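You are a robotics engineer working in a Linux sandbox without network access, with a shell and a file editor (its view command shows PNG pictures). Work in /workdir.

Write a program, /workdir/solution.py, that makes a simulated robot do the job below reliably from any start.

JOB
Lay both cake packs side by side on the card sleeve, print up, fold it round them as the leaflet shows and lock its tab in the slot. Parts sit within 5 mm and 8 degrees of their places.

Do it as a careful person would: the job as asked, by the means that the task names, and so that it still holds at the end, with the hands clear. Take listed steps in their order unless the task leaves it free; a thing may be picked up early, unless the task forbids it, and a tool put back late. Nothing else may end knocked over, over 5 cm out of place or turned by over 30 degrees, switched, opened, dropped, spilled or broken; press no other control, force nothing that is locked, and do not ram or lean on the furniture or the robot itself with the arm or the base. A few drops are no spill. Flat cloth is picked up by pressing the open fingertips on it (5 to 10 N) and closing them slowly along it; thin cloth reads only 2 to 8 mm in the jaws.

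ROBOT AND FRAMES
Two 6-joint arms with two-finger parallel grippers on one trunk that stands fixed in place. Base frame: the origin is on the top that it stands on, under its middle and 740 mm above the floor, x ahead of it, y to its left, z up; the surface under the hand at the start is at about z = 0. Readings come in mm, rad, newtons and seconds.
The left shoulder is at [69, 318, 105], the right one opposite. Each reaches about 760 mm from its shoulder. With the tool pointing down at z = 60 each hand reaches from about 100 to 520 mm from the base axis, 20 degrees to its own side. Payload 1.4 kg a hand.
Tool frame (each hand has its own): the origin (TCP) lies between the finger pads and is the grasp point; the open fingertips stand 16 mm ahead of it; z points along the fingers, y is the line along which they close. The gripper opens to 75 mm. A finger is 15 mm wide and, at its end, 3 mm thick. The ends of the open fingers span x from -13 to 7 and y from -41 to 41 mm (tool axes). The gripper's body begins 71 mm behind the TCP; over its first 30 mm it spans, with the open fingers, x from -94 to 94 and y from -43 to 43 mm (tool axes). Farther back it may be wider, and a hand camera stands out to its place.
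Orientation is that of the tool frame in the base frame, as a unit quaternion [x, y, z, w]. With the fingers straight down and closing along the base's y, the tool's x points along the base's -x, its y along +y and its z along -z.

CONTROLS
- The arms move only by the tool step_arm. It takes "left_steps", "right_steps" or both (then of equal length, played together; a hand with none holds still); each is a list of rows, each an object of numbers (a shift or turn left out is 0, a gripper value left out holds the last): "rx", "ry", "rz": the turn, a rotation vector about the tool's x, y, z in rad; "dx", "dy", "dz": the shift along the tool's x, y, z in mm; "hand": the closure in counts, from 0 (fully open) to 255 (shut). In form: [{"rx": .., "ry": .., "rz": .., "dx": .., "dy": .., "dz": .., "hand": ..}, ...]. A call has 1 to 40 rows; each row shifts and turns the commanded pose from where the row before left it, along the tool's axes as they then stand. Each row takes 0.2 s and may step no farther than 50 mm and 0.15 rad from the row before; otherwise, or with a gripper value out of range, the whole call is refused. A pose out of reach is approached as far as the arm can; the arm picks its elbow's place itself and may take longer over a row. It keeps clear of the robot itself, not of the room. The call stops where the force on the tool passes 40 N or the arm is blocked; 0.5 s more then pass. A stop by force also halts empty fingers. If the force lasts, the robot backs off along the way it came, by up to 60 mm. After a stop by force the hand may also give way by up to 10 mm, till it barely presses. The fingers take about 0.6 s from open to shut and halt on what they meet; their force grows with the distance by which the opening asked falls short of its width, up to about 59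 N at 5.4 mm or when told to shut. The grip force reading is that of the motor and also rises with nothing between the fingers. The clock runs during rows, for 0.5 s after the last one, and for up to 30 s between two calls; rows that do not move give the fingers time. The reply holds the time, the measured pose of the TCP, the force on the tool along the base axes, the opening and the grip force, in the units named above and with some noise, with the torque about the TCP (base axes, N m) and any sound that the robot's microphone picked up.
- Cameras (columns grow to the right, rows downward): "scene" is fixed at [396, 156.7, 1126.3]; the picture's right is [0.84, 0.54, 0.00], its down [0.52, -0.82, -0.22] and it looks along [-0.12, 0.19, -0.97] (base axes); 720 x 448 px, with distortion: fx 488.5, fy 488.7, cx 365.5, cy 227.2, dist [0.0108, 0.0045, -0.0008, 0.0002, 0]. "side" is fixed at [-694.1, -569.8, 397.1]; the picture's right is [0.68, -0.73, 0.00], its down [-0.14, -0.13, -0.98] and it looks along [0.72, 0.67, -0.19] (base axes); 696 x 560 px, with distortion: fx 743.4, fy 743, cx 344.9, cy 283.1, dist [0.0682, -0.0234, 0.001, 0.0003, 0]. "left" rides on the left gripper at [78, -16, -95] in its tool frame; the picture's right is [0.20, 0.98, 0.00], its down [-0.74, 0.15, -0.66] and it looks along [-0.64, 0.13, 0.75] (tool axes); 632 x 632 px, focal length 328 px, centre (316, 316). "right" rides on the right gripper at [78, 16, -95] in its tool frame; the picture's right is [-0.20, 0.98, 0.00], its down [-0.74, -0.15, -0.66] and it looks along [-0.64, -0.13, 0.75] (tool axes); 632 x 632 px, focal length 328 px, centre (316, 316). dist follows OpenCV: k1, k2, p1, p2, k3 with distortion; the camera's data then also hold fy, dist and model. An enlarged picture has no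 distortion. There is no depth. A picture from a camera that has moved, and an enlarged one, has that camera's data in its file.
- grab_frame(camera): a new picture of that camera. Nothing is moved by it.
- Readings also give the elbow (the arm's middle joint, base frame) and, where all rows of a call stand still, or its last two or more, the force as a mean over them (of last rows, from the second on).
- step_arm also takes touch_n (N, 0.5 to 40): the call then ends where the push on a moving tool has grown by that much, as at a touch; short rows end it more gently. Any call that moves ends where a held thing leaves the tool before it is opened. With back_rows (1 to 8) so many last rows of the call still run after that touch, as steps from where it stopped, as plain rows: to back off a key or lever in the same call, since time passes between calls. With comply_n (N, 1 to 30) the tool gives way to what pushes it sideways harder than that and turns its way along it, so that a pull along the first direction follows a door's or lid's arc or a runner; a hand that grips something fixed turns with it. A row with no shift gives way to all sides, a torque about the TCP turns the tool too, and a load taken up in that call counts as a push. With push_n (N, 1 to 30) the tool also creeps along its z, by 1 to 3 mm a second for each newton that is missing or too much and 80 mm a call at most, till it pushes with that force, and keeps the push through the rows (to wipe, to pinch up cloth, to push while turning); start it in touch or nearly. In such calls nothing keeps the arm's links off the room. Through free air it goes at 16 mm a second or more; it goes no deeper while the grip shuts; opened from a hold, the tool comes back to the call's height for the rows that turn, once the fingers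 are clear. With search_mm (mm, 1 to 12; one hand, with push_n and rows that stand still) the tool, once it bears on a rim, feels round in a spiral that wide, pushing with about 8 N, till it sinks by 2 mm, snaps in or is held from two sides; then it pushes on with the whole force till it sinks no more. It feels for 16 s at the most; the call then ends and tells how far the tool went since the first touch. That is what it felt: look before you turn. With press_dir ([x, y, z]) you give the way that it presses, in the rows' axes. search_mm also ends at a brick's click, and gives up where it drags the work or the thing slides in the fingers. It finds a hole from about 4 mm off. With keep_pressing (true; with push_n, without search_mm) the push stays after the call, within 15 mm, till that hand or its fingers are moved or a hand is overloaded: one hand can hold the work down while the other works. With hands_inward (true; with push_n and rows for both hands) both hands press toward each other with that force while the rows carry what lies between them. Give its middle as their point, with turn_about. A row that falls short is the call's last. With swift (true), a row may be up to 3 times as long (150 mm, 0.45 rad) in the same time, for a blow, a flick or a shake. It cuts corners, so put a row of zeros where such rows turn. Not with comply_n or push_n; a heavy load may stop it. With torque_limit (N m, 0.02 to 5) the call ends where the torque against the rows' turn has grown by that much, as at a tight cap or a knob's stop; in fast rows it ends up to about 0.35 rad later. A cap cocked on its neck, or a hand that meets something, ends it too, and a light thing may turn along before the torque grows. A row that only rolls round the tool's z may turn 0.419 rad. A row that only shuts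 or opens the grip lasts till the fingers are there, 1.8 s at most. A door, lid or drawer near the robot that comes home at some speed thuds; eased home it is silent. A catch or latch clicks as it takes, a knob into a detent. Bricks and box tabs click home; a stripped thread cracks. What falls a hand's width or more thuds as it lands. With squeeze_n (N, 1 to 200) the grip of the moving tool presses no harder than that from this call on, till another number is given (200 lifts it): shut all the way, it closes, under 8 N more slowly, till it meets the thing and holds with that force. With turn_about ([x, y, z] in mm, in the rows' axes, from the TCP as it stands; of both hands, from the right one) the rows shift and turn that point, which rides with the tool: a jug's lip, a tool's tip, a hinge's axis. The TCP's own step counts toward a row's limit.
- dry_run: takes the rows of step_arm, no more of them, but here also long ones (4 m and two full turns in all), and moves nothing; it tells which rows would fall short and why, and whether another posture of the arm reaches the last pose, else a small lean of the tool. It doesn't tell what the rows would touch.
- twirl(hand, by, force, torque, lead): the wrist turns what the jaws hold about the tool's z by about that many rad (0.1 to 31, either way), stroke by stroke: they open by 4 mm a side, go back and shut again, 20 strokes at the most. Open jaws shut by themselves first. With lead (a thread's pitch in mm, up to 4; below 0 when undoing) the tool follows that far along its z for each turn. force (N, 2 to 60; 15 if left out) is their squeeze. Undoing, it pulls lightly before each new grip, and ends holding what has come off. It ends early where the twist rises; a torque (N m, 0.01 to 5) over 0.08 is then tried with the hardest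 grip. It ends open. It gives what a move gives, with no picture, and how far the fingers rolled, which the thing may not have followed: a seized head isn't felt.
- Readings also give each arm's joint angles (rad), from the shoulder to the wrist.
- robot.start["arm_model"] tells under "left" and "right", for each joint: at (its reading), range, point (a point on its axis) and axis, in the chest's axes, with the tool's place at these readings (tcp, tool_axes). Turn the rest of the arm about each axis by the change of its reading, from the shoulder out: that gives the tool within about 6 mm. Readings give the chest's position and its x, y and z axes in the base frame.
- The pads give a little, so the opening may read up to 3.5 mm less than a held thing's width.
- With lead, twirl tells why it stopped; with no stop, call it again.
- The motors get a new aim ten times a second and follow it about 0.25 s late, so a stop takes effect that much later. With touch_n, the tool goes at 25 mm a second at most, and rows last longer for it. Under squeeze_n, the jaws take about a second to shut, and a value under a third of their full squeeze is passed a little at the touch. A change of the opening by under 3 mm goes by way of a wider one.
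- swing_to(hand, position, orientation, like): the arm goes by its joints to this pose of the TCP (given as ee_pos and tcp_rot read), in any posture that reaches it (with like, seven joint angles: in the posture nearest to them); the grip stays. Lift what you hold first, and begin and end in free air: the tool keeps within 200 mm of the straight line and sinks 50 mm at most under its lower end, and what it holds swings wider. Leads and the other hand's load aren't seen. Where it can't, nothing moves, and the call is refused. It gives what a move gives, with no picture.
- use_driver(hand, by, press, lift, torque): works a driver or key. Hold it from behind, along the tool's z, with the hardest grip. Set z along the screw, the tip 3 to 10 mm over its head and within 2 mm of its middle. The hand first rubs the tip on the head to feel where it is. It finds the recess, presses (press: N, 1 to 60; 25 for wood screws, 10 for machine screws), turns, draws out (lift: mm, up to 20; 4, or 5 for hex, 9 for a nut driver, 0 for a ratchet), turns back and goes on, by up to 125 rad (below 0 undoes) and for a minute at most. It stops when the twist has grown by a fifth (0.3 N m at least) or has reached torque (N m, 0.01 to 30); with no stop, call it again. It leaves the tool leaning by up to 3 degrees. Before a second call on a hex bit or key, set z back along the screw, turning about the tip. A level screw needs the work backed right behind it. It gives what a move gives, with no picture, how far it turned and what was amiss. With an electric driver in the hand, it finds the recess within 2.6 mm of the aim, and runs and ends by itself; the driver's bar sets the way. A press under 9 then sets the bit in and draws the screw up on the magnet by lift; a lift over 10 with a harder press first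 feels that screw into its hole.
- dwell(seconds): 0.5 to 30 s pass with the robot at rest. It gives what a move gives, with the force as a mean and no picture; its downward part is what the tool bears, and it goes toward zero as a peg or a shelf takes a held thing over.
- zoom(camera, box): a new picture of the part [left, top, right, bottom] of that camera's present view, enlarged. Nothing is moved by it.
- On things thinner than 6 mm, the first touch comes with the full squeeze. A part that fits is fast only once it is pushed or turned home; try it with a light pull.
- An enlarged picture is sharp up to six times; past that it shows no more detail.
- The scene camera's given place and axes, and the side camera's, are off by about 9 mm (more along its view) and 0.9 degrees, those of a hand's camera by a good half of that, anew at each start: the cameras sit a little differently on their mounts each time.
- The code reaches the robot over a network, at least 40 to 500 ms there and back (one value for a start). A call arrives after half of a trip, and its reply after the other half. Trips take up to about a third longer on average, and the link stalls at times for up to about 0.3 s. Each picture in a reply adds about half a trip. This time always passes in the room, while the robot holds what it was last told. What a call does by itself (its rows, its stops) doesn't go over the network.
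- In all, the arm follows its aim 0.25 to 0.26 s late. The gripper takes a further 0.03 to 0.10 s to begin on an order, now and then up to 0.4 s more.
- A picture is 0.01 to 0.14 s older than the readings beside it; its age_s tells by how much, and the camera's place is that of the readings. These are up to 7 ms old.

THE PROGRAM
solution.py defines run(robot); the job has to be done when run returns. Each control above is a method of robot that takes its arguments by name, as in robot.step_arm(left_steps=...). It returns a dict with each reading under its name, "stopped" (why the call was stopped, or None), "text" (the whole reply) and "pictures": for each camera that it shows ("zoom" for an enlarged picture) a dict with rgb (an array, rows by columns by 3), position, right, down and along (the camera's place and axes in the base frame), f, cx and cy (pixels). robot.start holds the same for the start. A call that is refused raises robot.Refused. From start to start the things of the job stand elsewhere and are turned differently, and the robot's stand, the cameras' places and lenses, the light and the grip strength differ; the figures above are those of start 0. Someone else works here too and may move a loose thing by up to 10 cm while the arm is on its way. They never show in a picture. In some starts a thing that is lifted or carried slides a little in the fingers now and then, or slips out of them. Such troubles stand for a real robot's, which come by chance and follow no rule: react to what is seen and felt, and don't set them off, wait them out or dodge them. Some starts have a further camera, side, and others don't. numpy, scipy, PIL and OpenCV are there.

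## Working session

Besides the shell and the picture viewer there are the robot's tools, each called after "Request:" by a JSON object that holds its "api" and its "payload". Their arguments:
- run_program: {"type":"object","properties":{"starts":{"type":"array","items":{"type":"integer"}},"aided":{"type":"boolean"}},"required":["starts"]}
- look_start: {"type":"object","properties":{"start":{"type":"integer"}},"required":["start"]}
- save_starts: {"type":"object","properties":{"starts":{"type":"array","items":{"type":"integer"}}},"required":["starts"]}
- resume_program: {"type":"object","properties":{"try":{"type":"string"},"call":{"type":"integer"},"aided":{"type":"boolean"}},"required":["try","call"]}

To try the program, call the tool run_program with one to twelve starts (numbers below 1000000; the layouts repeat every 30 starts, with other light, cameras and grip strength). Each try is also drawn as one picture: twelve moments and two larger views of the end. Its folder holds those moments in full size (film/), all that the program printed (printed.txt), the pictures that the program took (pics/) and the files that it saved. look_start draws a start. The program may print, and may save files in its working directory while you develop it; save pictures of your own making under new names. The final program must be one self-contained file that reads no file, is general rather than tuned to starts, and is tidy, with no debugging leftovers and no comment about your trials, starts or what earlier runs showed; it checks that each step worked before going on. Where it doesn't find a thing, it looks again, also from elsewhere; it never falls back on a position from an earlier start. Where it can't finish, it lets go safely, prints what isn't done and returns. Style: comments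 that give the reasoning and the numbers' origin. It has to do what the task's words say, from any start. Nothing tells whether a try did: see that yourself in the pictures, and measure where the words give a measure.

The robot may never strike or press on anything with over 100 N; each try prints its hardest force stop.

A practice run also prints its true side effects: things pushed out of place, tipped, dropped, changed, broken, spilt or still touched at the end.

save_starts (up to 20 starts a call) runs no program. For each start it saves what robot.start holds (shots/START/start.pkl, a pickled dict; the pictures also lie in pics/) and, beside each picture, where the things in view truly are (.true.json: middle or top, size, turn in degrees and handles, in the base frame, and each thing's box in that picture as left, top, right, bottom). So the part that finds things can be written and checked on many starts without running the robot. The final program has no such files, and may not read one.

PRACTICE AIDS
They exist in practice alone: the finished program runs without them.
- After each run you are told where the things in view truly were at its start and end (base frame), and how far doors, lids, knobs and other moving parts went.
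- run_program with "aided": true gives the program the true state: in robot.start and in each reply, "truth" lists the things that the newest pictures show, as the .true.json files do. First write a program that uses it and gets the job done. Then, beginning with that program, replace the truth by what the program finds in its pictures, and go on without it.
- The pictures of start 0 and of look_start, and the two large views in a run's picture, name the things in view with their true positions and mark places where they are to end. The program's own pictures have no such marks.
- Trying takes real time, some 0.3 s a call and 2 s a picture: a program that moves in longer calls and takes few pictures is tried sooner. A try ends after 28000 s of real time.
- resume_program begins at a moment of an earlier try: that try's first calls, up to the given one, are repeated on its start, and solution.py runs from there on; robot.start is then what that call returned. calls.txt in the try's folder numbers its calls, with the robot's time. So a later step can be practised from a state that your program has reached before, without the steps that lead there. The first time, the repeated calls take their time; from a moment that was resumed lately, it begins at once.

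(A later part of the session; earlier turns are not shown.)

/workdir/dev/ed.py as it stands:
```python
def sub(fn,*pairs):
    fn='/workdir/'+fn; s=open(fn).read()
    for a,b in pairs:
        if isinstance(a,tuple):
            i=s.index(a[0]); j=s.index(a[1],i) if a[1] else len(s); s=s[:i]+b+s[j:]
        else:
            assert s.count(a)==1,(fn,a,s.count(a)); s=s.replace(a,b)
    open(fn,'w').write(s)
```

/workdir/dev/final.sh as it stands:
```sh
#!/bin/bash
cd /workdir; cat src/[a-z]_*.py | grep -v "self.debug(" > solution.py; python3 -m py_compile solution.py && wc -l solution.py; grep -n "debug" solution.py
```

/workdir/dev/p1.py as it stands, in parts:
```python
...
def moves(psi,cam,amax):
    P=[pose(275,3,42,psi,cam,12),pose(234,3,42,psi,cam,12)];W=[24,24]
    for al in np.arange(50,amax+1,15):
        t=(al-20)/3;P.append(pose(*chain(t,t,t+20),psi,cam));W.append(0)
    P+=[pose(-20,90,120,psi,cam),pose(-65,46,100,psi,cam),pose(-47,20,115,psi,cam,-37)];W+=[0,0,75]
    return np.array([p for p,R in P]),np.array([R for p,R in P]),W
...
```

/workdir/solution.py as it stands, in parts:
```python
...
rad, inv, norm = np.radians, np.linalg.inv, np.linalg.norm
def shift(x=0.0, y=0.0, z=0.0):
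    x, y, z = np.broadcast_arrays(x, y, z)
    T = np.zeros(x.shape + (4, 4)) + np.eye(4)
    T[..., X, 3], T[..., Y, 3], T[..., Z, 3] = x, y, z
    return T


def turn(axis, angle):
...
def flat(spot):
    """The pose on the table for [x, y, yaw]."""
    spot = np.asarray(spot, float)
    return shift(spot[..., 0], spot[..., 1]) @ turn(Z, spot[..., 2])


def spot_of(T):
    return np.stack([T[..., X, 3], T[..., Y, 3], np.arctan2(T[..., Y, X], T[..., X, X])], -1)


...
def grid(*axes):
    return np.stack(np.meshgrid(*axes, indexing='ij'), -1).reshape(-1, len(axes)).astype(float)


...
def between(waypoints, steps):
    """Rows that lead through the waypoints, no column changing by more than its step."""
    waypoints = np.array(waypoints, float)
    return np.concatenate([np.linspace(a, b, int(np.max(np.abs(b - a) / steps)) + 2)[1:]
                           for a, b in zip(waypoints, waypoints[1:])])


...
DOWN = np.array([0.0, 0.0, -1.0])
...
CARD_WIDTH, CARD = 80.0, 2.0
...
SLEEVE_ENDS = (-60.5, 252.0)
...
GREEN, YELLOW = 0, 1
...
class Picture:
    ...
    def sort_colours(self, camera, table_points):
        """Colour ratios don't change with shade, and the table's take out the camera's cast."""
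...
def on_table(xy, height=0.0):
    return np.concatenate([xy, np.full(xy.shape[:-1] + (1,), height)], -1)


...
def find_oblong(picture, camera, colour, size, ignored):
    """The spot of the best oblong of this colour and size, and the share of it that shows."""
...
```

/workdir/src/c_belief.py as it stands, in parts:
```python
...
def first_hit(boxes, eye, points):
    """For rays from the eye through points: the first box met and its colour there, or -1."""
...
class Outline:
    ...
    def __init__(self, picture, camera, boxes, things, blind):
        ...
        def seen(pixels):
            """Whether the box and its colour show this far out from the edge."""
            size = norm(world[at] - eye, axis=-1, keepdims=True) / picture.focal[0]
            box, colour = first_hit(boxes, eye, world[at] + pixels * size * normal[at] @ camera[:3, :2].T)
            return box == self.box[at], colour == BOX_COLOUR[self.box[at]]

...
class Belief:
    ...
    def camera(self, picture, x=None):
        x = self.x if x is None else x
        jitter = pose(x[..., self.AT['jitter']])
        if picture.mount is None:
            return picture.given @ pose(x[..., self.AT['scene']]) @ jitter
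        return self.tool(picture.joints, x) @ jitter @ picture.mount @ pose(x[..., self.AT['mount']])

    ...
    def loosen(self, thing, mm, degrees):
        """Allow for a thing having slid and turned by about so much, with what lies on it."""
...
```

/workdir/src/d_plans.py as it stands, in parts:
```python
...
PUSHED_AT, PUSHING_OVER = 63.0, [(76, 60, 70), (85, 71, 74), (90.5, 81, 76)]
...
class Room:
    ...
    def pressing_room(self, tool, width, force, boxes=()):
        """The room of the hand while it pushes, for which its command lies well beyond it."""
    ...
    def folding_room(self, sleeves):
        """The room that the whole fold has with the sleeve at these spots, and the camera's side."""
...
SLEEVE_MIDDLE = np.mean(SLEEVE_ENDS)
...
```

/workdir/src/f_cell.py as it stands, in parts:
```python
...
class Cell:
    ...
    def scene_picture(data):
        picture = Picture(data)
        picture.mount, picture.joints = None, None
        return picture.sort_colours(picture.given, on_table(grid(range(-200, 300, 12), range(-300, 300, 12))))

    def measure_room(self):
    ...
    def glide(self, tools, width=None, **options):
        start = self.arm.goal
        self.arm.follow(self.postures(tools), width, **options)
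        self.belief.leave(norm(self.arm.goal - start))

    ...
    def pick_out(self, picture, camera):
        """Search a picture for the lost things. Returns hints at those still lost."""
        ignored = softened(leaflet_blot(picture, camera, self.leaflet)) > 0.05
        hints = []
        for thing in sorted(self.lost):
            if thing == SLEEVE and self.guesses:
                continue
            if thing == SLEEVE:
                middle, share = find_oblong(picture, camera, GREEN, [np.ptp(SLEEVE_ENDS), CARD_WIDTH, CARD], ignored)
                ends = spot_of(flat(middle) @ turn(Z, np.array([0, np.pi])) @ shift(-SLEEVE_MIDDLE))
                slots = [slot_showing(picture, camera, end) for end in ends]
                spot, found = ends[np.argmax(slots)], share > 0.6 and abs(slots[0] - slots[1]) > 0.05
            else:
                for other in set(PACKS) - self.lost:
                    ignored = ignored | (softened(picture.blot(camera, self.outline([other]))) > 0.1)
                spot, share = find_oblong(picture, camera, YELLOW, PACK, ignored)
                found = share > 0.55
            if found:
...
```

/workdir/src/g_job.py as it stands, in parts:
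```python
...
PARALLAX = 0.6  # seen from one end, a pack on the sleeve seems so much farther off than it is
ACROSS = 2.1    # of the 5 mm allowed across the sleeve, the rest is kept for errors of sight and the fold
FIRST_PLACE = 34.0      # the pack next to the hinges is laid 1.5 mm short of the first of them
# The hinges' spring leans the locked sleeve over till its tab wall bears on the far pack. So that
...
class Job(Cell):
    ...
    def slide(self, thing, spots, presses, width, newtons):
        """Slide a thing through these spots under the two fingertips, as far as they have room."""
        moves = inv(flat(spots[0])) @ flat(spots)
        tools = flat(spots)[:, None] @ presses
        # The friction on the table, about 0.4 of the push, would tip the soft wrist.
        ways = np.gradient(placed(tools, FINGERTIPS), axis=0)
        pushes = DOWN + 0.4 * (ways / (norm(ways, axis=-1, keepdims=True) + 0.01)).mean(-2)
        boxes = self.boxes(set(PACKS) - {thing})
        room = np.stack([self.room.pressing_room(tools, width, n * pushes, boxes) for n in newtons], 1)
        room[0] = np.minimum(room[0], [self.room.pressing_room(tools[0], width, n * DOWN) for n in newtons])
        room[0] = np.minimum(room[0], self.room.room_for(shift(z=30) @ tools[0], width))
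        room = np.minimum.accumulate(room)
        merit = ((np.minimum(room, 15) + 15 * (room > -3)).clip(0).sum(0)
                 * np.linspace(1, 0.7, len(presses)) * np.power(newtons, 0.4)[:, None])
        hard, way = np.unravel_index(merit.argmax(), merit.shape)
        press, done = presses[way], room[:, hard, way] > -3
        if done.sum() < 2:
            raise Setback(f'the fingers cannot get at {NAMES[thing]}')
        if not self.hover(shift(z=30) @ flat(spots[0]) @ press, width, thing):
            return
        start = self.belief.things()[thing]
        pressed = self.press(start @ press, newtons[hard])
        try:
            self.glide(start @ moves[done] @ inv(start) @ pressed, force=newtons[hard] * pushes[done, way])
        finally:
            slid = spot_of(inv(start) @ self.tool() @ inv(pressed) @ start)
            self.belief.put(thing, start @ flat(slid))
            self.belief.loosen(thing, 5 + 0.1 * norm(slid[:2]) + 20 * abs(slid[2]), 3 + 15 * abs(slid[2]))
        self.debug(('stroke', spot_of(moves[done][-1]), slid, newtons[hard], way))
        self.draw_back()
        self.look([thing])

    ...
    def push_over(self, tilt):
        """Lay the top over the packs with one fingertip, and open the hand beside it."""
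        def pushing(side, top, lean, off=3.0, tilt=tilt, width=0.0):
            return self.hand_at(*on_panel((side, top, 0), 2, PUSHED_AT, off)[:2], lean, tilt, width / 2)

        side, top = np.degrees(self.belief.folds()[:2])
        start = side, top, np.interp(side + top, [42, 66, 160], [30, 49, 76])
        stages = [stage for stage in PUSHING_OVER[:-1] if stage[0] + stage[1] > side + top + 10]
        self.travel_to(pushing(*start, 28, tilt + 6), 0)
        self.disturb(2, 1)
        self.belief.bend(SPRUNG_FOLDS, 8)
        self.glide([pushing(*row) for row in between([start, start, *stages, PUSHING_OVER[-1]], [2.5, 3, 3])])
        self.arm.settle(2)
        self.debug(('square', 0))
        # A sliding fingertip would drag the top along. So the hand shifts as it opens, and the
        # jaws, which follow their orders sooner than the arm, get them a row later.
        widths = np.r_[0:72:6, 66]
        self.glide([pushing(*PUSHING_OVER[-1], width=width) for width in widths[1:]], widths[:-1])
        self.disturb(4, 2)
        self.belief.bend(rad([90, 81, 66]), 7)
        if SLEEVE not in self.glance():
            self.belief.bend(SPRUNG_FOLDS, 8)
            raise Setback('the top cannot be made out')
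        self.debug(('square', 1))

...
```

```bash
cd /workdir; cat src/d_plans.py
```

```text
# ---------------------------------------------------------------------------- hand poses

def hand_at(x, z, lean=90.0, tilt=0.0, camera=1, y=0.0, finger=0.0):
    """The tool's pose in a thing's frame, with the fingers closing in its x-z plane.

    The point between the fingertips, or the one `finger` mm beside it, is at (x, y, z).
    lean is the angle from the x axis up to the fingers; tilt then tips the hand toward the
    side (+y or -y) that its camera is on. Both are in degrees.
    """
    return (shift(x, y, z) @ turn(Y, rad(90.0 - lean)) @ shift(-finger)
            @ turn(Z, camera * np.pi / 2) @ turn(X, np.pi) @ turn(Y, -rad(tilt)) @ shift(z=-TIP))


def on_panel(folds, panel, along, off=0.0):
    """x, z and slope of a point on a panel, `along` from its hinge and `off` its outer face."""
    T = panel_frames(rad(np.array(folds, float)))[panel] @ shift(along - PANELS[panel] / 2, 0, -off)
    return T[X, 3], T[Z, 3], float(sum(folds[:panel]))


# Tilted by 45 degrees, the wide side of the gripper points up: the hand can then pinch the tab
# wall just above the table and swing it over the packs.
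PINCH_LEAN = 42.0
# The fingertips go this near to the tab wall's hinge. The shutting jaws squeeze some card out.
PINCH_DEPTH, HELD_DEPTH = 24.0, 31.0
LEAST_DEPTH = 20.0      # to reckon with this one takes less room, and still creases enough
# A hinge springs back to about half of its sharpest crease. So the tab wall's hinge is first
# bent far past square; then the side wall is stood up and the top begun. These are the three
# hinges' angles, whose sum is the hand's lean: 165 degrees at the most.
TAB_CREASING = [(5, 5, 70), (6, 6, 100), (6, 6, 141), (10, 10, 100), (30, 25, 75), (50, 35, 60),
                (60, 40, 55)]
WALL_CREASING = [(60, 40, 55), (70, 45, 45), (78, 52, 33), (83, 60, 22), (65, 45, 50), (42, 30, 62)]
LOCK_TILTS = 30.0, 38.0, 22.0, 45.0     # the first shows the tab best; the others reach elsewhere
# Side wall and top as a fingertip, this far from their hinge, pushes them over, and the hand's
# lean. These are near the angles that their springs give them, so the fingertip doesn't slip.
PUSHED_AT, PUSHING_OVER = 63.0, [(76, 60, 70), (85, 71, 74), (90.5, 81, 76)]
NUDGING = 114.0, 12.0   # lean and tilt with one fingertip beside a pack and the other above both
GRIP_HEIGHT, HOVER = 25.0, 56.0     # of the fingertips, to hold a pack and to pass over one


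def pinch_tilt(camera, side):
    """The camera sits off the middle; where that puts it lower, it allows less tilt."""
    return 45.0 if camera == side else 38.0


def lock_poses(camera, tilt):
    """The poses that bound the hand's way as it pushes the top over and tucks the tab in."""
    poses = [hand_at(*on_panel((side, top, 0), 2, PUSHED_AT)[:2], lean, tilt, camera)
             for side, top, lean in [(38, 26, 49)] + PUSHING_OVER[::2]]
    return np.array(poses + [hand_at(-27, 30, 128, tilt, camera), hand_at(-60, 110, 110, tilt, camera)])


def fold_poses(camera, side):
    """The poses that bound the hand's way through the whole fold."""
    tilt = pinch_tilt(camera, side)
    poses = [hand_at(x, z, PINCH_LEAN, tilt, camera) for x, z in ((270, 46), (267, 21), (228, 13))]
    poses += [hand_at(*on_panel(folds, 3, PINCH_DEPTH), tilt, camera) for folds in TAB_CREASING]
    poses += [hand_at(*on_panel(folds, 3, LEAST_DEPTH), tilt, camera) for folds in WALL_CREASING[1:]]
    poses += [hand_at(90, 190, 120, tilt, camera), hand_at(150, 105, 50, 40, camera),
              hand_at(7, 30, 90, 10, camera), hand_at(7, 75, 90, 10, camera),
              hand_at(-20, 72, *NUDGING, camera)]
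    return np.r_[poses, lock_poses(camera, LOCK_TILTS[0])]


def grips():
    """Ways to hold a pack, as tool poses in its frame, and how awkward each one is."""
    camera, tilt, lean = grid([-1, 1], [-15, 0, 12, 25, 38], [90, 78, 102, 68, 112]).T
    # A leaning hand has one fingertip higher, which must still get below the pack's top.
    height = GRIP_HEIGHT - 0.25 * np.abs(lean - 90)
    awkward = np.abs(tilt - 8) / 60 + np.abs(lean - 90) / 8
    return turn(Z, np.pi / 2) @ hand_at(0, height, lean, tilt, camera), awkward


GRIPS, AWKWARD = grips()


def presses(places, yaws, tilts, height=CARD):
    """Ways to press both fingertips on a thing's middle line, the handiest first."""
    # A tilt of 10 degrees puts the wrist right above them, so that the push doesn't bend it.
    tilt, x, yaw = grid(tilts, places, yaws).T
    return shift(x) @ turn(Z, rad(yaw)) @ hand_at(0, height, 90, tilt)


# For each kind of thing: the presses, an opening with which both fingertips stay on it at any
# yaw, and the pushes (N) to choose from. A harder one holds better; a lighter one needs less room.
SLEEVE_PRESSES = presses([95, 60, 130, 30, 165, 0], range(0, 360, 30), [10, 24, -6, 38]), 62.0, (12, 7)
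PACK_PRESSES = presses([0, -35, 35], range(0, 360, 30), [10, 24, -6, 38], PACK[Z]), 20.0, (5,)


# -------------------------------------------------------------------------------- planning

# Balls (x, y, z, radius) that cover the links, in their frames, as the pictures show them.
ARM_BALLS = [[[0, 0, z, 38] for z in (150, 210)] + [[0, 0, 264, 58]],
             [[x, 0, 58, 40] for x in (60, 120, 180)] + [[245, 0, 60, 46]],
             [[74, 0, z, 40] for z in (5, 60)]]
FINGER_BALLS = [[0, 1.5, 14, 2], [-17, 3.5, -1, 3.5], [3, 3.5, -1, 3.5], [-44, 6, -30, 6],
                [0, 8, -25, 8], [-84, 8, -48, 8], [-4, 14, -54, 14], [-44, 14, -58, 14],
                [-80, 14, -62, 14]]
PACK_BALLS = grid([-52, -18, 18, 52], [-17, 17], [8, 32], [10])
TABLE_BOX = shift(z=-500), np.array([2000, 2000, 500 + CARD])


class Room:
    """What the arm has to keep clear of. Postures are given as the joints read them."""

    def __init__(self, belief, leaflet, table, idle):
        self.side, self.leaflet, self.table = belief.side, leaflet, table
        self.base = arm_base(self.side)
        self.offsets, self.moved = belief.errors(belief.middle, belief.x)
        # The robot works from the nearest edge; a wall may stand behind any other one.
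        self.walled = np.argsort(table.inside(self.base))[1:]
        # Two balls of 110 mm cover the forearm's end and the hand of the arm that stays idle.
        _, _, wrist, tool = links(idle, -self.side)
        self.idle = wrist[:3, 3], placed(tool, [[0, 0, -70]])[0]
        self.wariness = 5.0     # mm added to what the robot's own guard is known to keep free

    def frames(self, q):
        return [self.moved @ T for T in links(q + self.offsets, self.side)]

    def joints_for(self, tool):
        return joints_for(inv(self.moved) @ tool, self.side) - self.offsets

    def hand_balls(self, width):
        body = [[-44, 0, -135, 34], [-44, 0, -100, 34], [84, -18 * self.side, -100, 20],
                [35, -8 * self.side, -112, 12], *grid([-80, -5], [-31, 31], [-68], [12])]
        return np.array(body + [[x, s * (width / 2 + y), z, r]
                                for s in (-1, 0, 1) for x, y, z, r in FINGER_BALLS])

    def balls(self, q, width, load=None):
        """Middles and radii of balls round the arm, and round a pack held at `load`."""
        parts = [np.array(part, float) for part in ARM_BALLS] + [self.hand_balls(width)]
        if load is not None:
            parts[-1] = np.r_[parts[-1], np.c_[placed(load, PACK_BALLS[:, :3]), PACK_BALLS[:, 3]]]
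        middles = [placed(T, part[:, :3]) for T, part in zip(self.frames(q), parts)]
        return np.concatenate(middles, -2), np.concatenate(parts)[:, 3]

    def allowance(self, q, width):
        """The room (mm) that a commanded posture has before the robot refuses it."""
        balls = self.hand_balls(width)
        P = placed(links(np.nan_to_num(q), self.side)[-1], balls[:, :3])
        # Its guard keeps the hand off the arm's base plate and column, and off the mast's foot.
        # These sizes are a fit, good to about 8 mm, to what dry_run answers.
        gaps = np.min([box_distance(P - [*self.base, 0], [0, 60, 33]) - 47,
                       box_distance(P - [*self.base, 0], [0, 0, 112]) - 62,
                       box_distance(P, [0, 0, 40]) - 51], 0)
        return np.minimum((gaps - balls[:, 3]).min(-1) - self.wariness, 400 * (slack(q) - 0.04))

    def clearance(self, q, width, boxes=(), load=None):
        """The room left (mm) beyond the safety margins, also round boxes (pose, half sizes)."""
        P, radius = self.balls(np.nan_to_num(q), width, load)
        gaps = [leaflet_distance(P, self.leaflet) - 18,
                self.table.inside(P)[..., self.walled].min(-1),
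                norm(P[..., :2], axis=-1) - np.where(P[..., Z] < 70, 60, 45)]
        gaps += [norm(P - middle, axis=-1) - 110 for middle in self.idle]
        gaps += [box_distance(placed(inv(T), P), half) - 8 for T, half in boxes]
        return np.minimum((np.min(gaps, 0) - radius).min(-1), self.allowance(q, width))

    def pressing_room(self, tool, width, force, boxes=()):
        """The room of the hand while it pushes, for which its command lies well beyond it."""
        q = self.joints_for(tool)
        room = self.clearance(q, width, boxes)
        live = room > -10
        q, force = q[live], np.broadcast_to(force, room.shape + (3,))[live]
        room[live] = np.minimum(room[live], self.allowance(q + bearing(q, self.side, force), width))
        return room

    def room_for(self, tool, width, boxes=(), load=None):
        return self.clearance(self.joints_for(tool), width, boxes, load)

    def peril(self, points):
        """What a slip would risk: a pack is carried low, and where it can be picked up again."""
        safe = np.min([self.table.inside(points).min(-1) - 60,
                       leaflet_distance(points, self.leaflet) - 100,
                       norm(points[..., :2] - self.base, axis=-1) - 200], 0)
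        return points[..., Z] + 2 * np.maximum(-safe, 0)

    def route(self, start, goal, margin, width, boxes, load=None):
        """A smooth path of the joints that keeps `margin` mm of room, less near its ends."""
        def curves(bends, t):
            t = t[:, None]
            return ((1 - t) * start + t * goal
                    + 3 * t * (1 - t) * ((1 - t) * bends[:, None, :6] + t * bends[:, None, 6:]))

        def rating(bends, count):
            q = curves(bends, np.linspace(0, 1, count))
            tips = placed(links(q, self.side)[-1], [[0, 0, TIP], [0, 0, -120]])
            steps = norm(np.diff(tips, axis=1, prepend=tips[:, :1]), axis=-1).max(-1)
            gone, room = np.cumsum(steps, -1), self.clearance(q, width, boxes, load)
            ends, away = np.array([room[:, :1], room[:, -1:]]), np.array([gone, gone[:, -1:] - gone])
            wanted = (ends + 0.25 * away + np.clip(-ends, 0, 0.5 * away)).min(0).clip(max=margin)
            short = np.maximum(wanted - room, 0)
            peril = 0 if load is None else self.peril(tips[:, :, 0]).mean(-1)
            return (short.max(-1), (np.minimum(wanted, 0) - room).max(-1),
                    gone[:, -1] + 6 * peril + 15 * short.max(-1) + 30 * short.mean(-1))

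        count = int(np.clip(np.abs(goal - start).max() / 0.07, 12, 36))
        bends = np.zeros(12)
        if load is not None or rating(bends[None], 3 * count)[0] > 1:
            # A thin card can slip between the postures that are tried; then more are tried.
            for spread, count in (0.3, count), (0.6, 2 * count), (0.4, 3 * count):
                bends = search(lambda bends: -rating(bends, count)[2], bends, spread, 30, 48)[0]
                if rating(bends[None], 120)[1] < 4:
                    break
            else:
                raise Setback('the arm finds no free way')
        # It starts and ends gently, in rows of at most 30 mm and 0.1 rad.
        q = curves(bends[None], np.linspace(0, 1, 50))[0]
        length = norm(np.diff(links(q, self.side)[-1][:, :3, 3], axis=0), axis=-1).sum()
        rows = int(1.5 * max(length / 30, np.abs(np.diff(q, axis=0)).sum(0).max() / 0.1)) + 3
        return curves(bends[None], 0.5 - 0.5 * np.cos(np.linspace(0, np.pi, rows + 1)[1:]))[0]

    def lying_room(self, spots, outline, supported):
        """The room left round a flat thing's outline, and inside the table's edges."""
        P = on_table(placed(flat(spots), on_table(outline))[..., :2])
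        inside = self.table.inside(P)
        return np.min([leaflet_distance(P, self.leaflet).min(-1) - 18,
                       inside[..., self.walled].min((-1, -2)),
                       inside[..., supported, :].min((-1, -2)) - 12], 0)

    def robot_room(self, spots, outline):
        """The room left between a flat thing and the arm's base plate and the mast's foot."""
        P = placed(flat(spots), on_table(outline))[..., :2]
        return np.minimum(box_distance(P - self.base, [36, 100]), norm(P, axis=-1) - 45).min(-1)

    def resting_room(self, spots, other):
        """The room round a pack at these spots, with a finger's width to the other pack."""
        beside = placed(inv(flat(other)) @ flat(spots), on_table(PACK_OUTLINE))[..., :2]
        return np.min([self.lying_room(spots, PACK_OUTLINE, slice(None)),
                       self.robot_room(spots, PACK_OUTLINE),
                       box_distance(beside, PACK[:2] / 2).min(-1) - 15], 0)

    def gripping_room(self, packs, tools):
        """The room of the open hand with each of these grips, at the packs and above them."""
        tools = packs[..., None, :, :] @ tools
        return np.minimum(self.room_for(tools, OPEN),
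                          self.room_for(shift(z=HOVER - GRIP_HEIGHT) @ tools, OPEN))

    def upright_room(self, spots):
        """The room for the best grip that doesn't lean, of packs at these spots."""
        upright = AWKWARD < 0.6
        return (self.gripping_room(flat(spots), GRIPS[upright]) - 15 * AWKWARD[upright]).max(-1)

    def folding_room(self, sleeves):
        """The room that the whole fold has with the sleeve at these spots, and the camera's side."""
        T = flat(sleeves)
        camera = np.sign(placed(inv(T), [[*self.base, 0]])[:, 0, Y])
        # The packs and the card beside them need the table; the flat tail may overhang.
        loaded = grid([-65, 65], [-60, 60])
        outline = np.r_[loaded, grid([150, 255], [-40, 40])]
        room = np.minimum(self.lying_room(sleeves, outline, slice(0, 6)),
                          self.robot_room(sleeves, outline))
        for left, right in zip(fold_poses(1, self.side), fold_poses(-1, self.side)):
            live = room > -10
            tool = T[live] @ np.where(camera[live, None, None] > 0, left, right)
            room[live] = np.minimum(room[live], self.room_for(tool, 40))
        return room, camera


SLEEVE_OUTLINE = grid(np.linspace(*SLEEVE_ENDS, 12), [-CARD_WIDTH / 2, CARD_WIDTH / 2])
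SLEEVE_MIDDLE = np.mean(SLEEVE_ENDS)
PACK_OUTLINE = grid(np.linspace(-60, 60, 5), [-25, 25])
# mm of room for the fold: more is of no use, and less would use up half of the safety margins.
AMPLE, SCANT = 40.0, -8.0


def sleeve_to_pack(sleeves, packs):
    """The gap between the flat sleeve and a pack; the two arrays of spots broadcast."""
    P = placed(shift(-SLEEVE_MIDDLE) @ inv(flat(sleeves)) @ flat(packs), on_table(PACK_OUTLINE))
    return box_distance(P[..., :2], [np.ptp(SLEEVE_ENDS) / 2, CARD_WIDTH / 2]).min(-1)


class Slides:
    """The ways that the flat sleeve can be slid over the table, on a lattice of its spots."""
    STEP, TURNS = 24, 24

    def __init__(self, room):
        self.room = room
        steps = np.arange(-22, 23)
        cells = grid(steps, steps, range(self.TURNS))
        middles = np.c_[room.base + cells[:, :2] * self.STEP, cells[:, 2] * 2 * np.pi / self.TURNS]
        spots = spot_of(flat(middles) @ shift(-SLEEVE_MIDDLE))
        free = self.lying_room(spots)
        keep = np.flatnonzero(free > -25)
        pressed = np.zeros(len(keep), bool)
        for press in presses([95, 0, 165], range(0, 360, 90), [10, 30]):
            pressed[~pressed] = room.pressing_room(flat(spots[keep[~pressed]]) @ press, 62, 7 * DOWN) > 4
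        keep = keep[pressed]
        self.spots, cells = spots[keep], cells[keep].astype(int)
        # Tight places are dear rather than forbidden, as the sleeve may start in one.
        self.toll = (1 + np.maximum(15 - free[keep], 0) ** 2 / 50
                     + 2 * (room.robot_room(self.spots, SLEEVE_OUTLINE) < 0))
        self.folding = room.folding_room(self.spots)[0]
        number = {tuple(cell): i for i, cell in enumerate(cells.tolist())}
        pairs = [(i, number.get((x + a, y + b, (t + c) % self.TURNS)))
                 for a, b, c in grid(*[(-1, 0, 1)] * 3).astype(int).tolist()[:13]
                 for (x, y, t), i in number.items()]
        self.first, self.second = np.array([pair for pair in pairs if pair[1] is not None]).T
        self.length = self.apart(self.spots[self.first], self.spots[self.second])

    def lying_room(self, spots):
        # The card lies steady as long as its middle third is on the table.
        outline = np.r_[[[20, 0], [170, 0]], SLEEVE_OUTLINE]
        return self.room.lying_room(spots, outline, slice(0, 2))

    @staticmethod
    def apart(a, b):
        ends = [[x, 0, 0] for x in SLEEVE_ENDS]
        return np.sqrt(((placed(flat(a), ends) - placed(flat(b), ends)) ** 2).sum(-1).mean(-1))

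    @staticmethod
    def cramp(room, gap):
        """How many mm of sliding it is worth to avoid a spot with this room and gap to the packs."""
        return (1.2 * np.maximum(AMPLE - room, 0) ** 2 + 20 * np.maximum(15 - room, 0) ** 2
                + 20 * np.maximum(25 - gap, 0))

    def best(self, sleeve, packs):
        """The cost and the spots of the best slide past these packs to a good folding spot."""
        gap = np.min([sleeve_to_pack(self.spots, pack) for pack in packs]
                     + [np.full(len(self.spots), 99)], 0)
        toll = self.toll + np.maximum(20 - gap, 0) ** 2 / 25
        open_ = np.minimum(gap[self.first], gap[self.second]) > 0
        weights = self.length * (toll[self.first] + toll[self.second]) / 2
        ways = coo_matrix((weights[open_], (self.first[open_], self.second[open_])), (len(gap),) * 2)
        start = np.argmin(self.apart(self.spots, sleeve) + 2 * toll + 99 * (gap <= 0))
        cost, before = dijkstra(ways, directed=False, indices=start, return_predecessors=True)
        cost += self.cramp(self.folding, gap)
        cost[self.folding < SCANT] = np.inf
        path = [cost.argmin()]
        while before[path[-1]] >= 0:
            path.append(before[path[-1]])
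        return cost.min(), np.r_[[sleeve], self.spots[path[::-1]]]

    def roomiest(self, spot, packs):
        """The best spot for folding between this point of the lattice and its neighbours."""
        def score(spots):
            gap = np.min([sleeve_to_pack(spots, pack) for pack in packs], 0)
            # A slide ends some degrees off its aim, so the room has to last to both sides.
            near = flat(spots) @ shift(SLEEVE_MIDDLE) @ turn(Z, rad([[-4], [0], [4]])) @ shift(-SLEEVE_MIDDLE)
            room = self.room.folding_room(spot_of(near).reshape(-1, 3))[0].reshape(3, -1)
            return -self.cramp(room.clip(SCANT - 2), gap).mean(0) - 2 * self.apart(spots, spot)
        return search(score, spot, [8, 8, 0.08], 12, 32)[0]

    def parking(self, pack, other, path):
        """The cost (mm of sliding) and the spot for setting a pack down off the sleeve's path."""
        room = self.room
        radius, angle, skew = grid(np.arange(200, 600, 20), rad(np.arange(-180, 180, 4)),
                                   rad([-45, 0, 45, 90])).T
        spots = np.c_[room.base + radius[:, None] * np.c_[np.cos(angle), np.sin(angle)], angle + skew]
        spots = spots[room.resting_room(spots, other) > 5]
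        spots = spots[sleeve_to_pack(path[:, None], spots).min(0) > 22]
        free = np.min([room.upright_room(spots), room.resting_room(spots, other) + 10,
                       sleeve_to_pack(path[:, None], spots).min(0) - 12], 0)
        # The strait between the arm's base and the mast is hard to pass with a pack.
        behind = (spots[:, X] < 90) & (spots[:, Y] * room.side < 300)
        cost = (norm(spots[:, :2] - pack[:2], axis=-1) / 2 + 20 * np.maximum(25 - free, 0) + 600 * behind
                + 2 * np.maximum(norm(spots[:, :2] - room.base, axis=-1) - 460, 0))
        best = [i for i in np.argsort(cost) if free[i] > 0][:120]
        if not best:
            return np.inf, pack
        # Unless one grip serves at both ends, the pack has to be dragged out first.
        ends = flat(spots[best]) @ turn(Z, rad([[0], [180]]))
        both = np.minimum(room.gripping_room(flat(pack), GRIPS), room.gripping_room(ends, GRIPS).max(0))
        cost = cost[best] + 30 * (10 - (both - 3 * AWKWARD).max(-1)).clip(0, 20)
        return cost.min(), spots[best[cost.argmin()]]

    def plan(self, sleeve, packs):
        """The sleeve's path, and the packs (number, spot) that have to make way first."""
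        best = np.inf, None, None, None
        for away in ([], [0], [1], [0, 1], [1, 0]):
            cost, path = self.best(sleeve, [packs[i] for i in (0, 1) if i not in away])
            # Even at best, setting a pack aside is as much trouble as 350 mm of sliding.
            cost, spots = cost + 350 * len(away), list(packs)
            for i in away:
                if cost < best[0]:
                    trouble, spots[i] = self.parking(packs[i], spots[1 - i], path)
                    cost += trouble
            if cost < best[0]:
                best = cost, path, spots, away
        cost, path, spots, away = best
        if path is None:
            raise Setback('there is no way to bring the sleeve to a place with room for folding')
        return np.r_[path[:-1], [self.roomiest(path[-1], spots)]], [(i, spots[i]) for i in away]

    def stroke(self, path, packs):
        """The spots through which the fingers lead the sleeve along the first part of a path."""
        middles = spot_of(flat(path) @ shift(SLEEVE_MIDDLE))
        middles[:, 2] = np.unwrap(middles[:, 2])
        middles = np.r_[middles[:1], between(middles, [5, 5, 0.035])]
        for _ in range(25):
            middles[1:-1] = (middles[:-2] + middles[1:-1] + middles[2:]) / 3
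        # The card slips under the fingers, so it is looked at again after 16 cm or 35 degrees.
        steps = np.diff(middles, axis=0, prepend=middles[:1])
        gone, turned = np.cumsum(norm(steps[:, :2], axis=-1)), np.cumsum(np.abs(steps[:, 2]))
        last = np.flatnonzero((np.hypot(gone, 155 * turned) < 160) & (turned < 0.62))[-1]
        middles = middles[None, :last + 1]
        # Pressed down, it turns only while it slides, by some 2.5 mm for each degree. Where the
        # path gives less, it is led round a small loop meanwhile, to the side that has room.
        if gone[last] < 140 * turned[last]:
            rows = np.linspace(0, last, 20)
            middles = np.stack([np.interp(rows, range(last + 1), column) for column in middles[0].T], -1)
            angle = rad(np.arange(0, 360, 45)[:, None] + np.linspace(0, 360, len(rows)))
            loops = (9 + 16 * turned[last]) * np.stack([np.cos(angle), np.sin(angle), 0 * angle], -1)
            middles = middles + loops - loops[:, :1]
        spots = spot_of(flat(middles) @ shift(-SLEEVE_MIDDLE))
        hand = self.room.room_for(flat(spots)[..., None, :, :] @ SLEEVE_PRESSES[0][:36], OPEN).max(-1)
        free = np.min([self.lying_room(spots), hand - 25,
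                       *(sleeve_to_pack(spots, pack) - 5 for pack in packs)], 0)
        return spots[np.minimum(free, 20).sum(-1).argmax()]
```

```bash
cd /workdir; python3 - <<'EOF'
import sys; sys.path.insert(0,'dev')
from ed import sub
sub('src/c_belief.py',
("""            box, colour = first_hit(boxes, eye, world[at] + pixels * size * normal[at] @ camera[:3, :2].T)
""","""            beside = world[at] + pixels * size * normal[at] @ camera[:3, :2].T
            box, colour = first_hit(boxes, eye, beside)
"""))
sub('src/d_plans.py',
("""            near = flat(spots) @ shift(SLEEVE_MIDDLE) @ turn(Z, rad([[-4], [0], [4]])) @ shift(-SLEEVE_MIDDLE)
            room = self.room.folding_room(spot_of(near).reshape(-1, 3))[0].reshape(3, -1)
""","""            turns = shift(SLEEVE_MIDDLE) @ turn(Z, rad([[-4], [0], [4]])) @ shift(-SLEEVE_MIDDLE)
            room = self.room.folding_room(spot_of(flat(spots) @ turns).reshape(-1, 3))[0].reshape(3, -1)
"""))
sub('src/f_cell.py',
("""        return picture.sort_colours(picture.given, on_table(grid(range(-200, 300, 12), range(-300, 300, 12))))
""","""        round_mast = on_table(grid(range(-200, 300, 12), range(-300, 300, 12)))
        return picture.sort_colours(picture.given, round_mast)
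"""),
("""                middle, share = find_oblong(picture, camera, GREEN, [np.ptp(SLEEVE_ENDS), CARD_WIDTH, CARD], ignored)
""","""                size = np.ptp(SLEEVE_ENDS), CARD_WIDTH, CARD
                middle, share = find_oblong(picture, camera, GREEN, size, ignored)
"""))
sub('src/g_job.py',
("""ACROSS = 2.1    # of the 5 mm allowed across the sleeve, the rest is kept for errors of sight and the fold
""","""ACROSS = 2.1    # of the 5 mm allowed across the sleeve; the rest is for errors of sight and fold
"""),
("""        room[0] = np.minimum(room[0], [self.room.pressing_room(tools[0], width, n * DOWN) for n in newtons])
""","""        landing = [self.room.pressing_room(tools[0], width, n * DOWN) for n in newtons]
        room[0] = np.minimum(room[0], landing)
"""),
("""            self.glide(start @ moves[done] @ inv(start) @ pressed, force=newtons[hard] * pushes[done, way])
""","""            self.glide(start @ moves[done] @ inv(start) @ pressed,
                       force=newtons[hard] * pushes[done, way])
"""),
("""            self.belief.loosen(thing, 5 + 0.1 * norm(slid[:2]) + 20 * abs(slid[2]), 3 + 15 * abs(slid[2]))
""","""            length, angle = norm(slid[:2]), abs(slid[2])
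            self.belief.loosen(thing, 5 + 0.1 * length + 20 * angle, 3 + 15 * angle)
"""),
("""        self.glide([pushing(*row) for row in between([start, start, *stages, PUSHING_OVER[-1]], [2.5, 3, 3])])
""","""        rows = between([start, start, *stages, PUSHING_OVER[-1]], [2.5, 3, 3])
        self.glide([pushing(*row) for row in rows])
"""),
)
EOF
awk 'length>105 {print FILENAME": "FNR": "length}' src/*.py; grep -n -B1 -A1 "self.debug(" src/*.py | grep -B1 -A1 "debug" | grep -E "if |else|for " ; bash dev/final.sh; python3 -m pyflakes solution.py 2>&1 | head; cp -r src bak/src_080; cp solution.py bak/final_080.py
```

```text
src/g_job.py-323-            self.glide([self.pinching(row) for row in between([low, folds], [1.5, 1.5, 3])])
src/g_job.py-336-            self.glide([self.pinching(row, along) for row in between([folds, goal], [2.5, 3, 6])])
src/g_job.py-403-            if self.arm.clicked:
2219 solution.py
python3.13: No module named pyflakes
```

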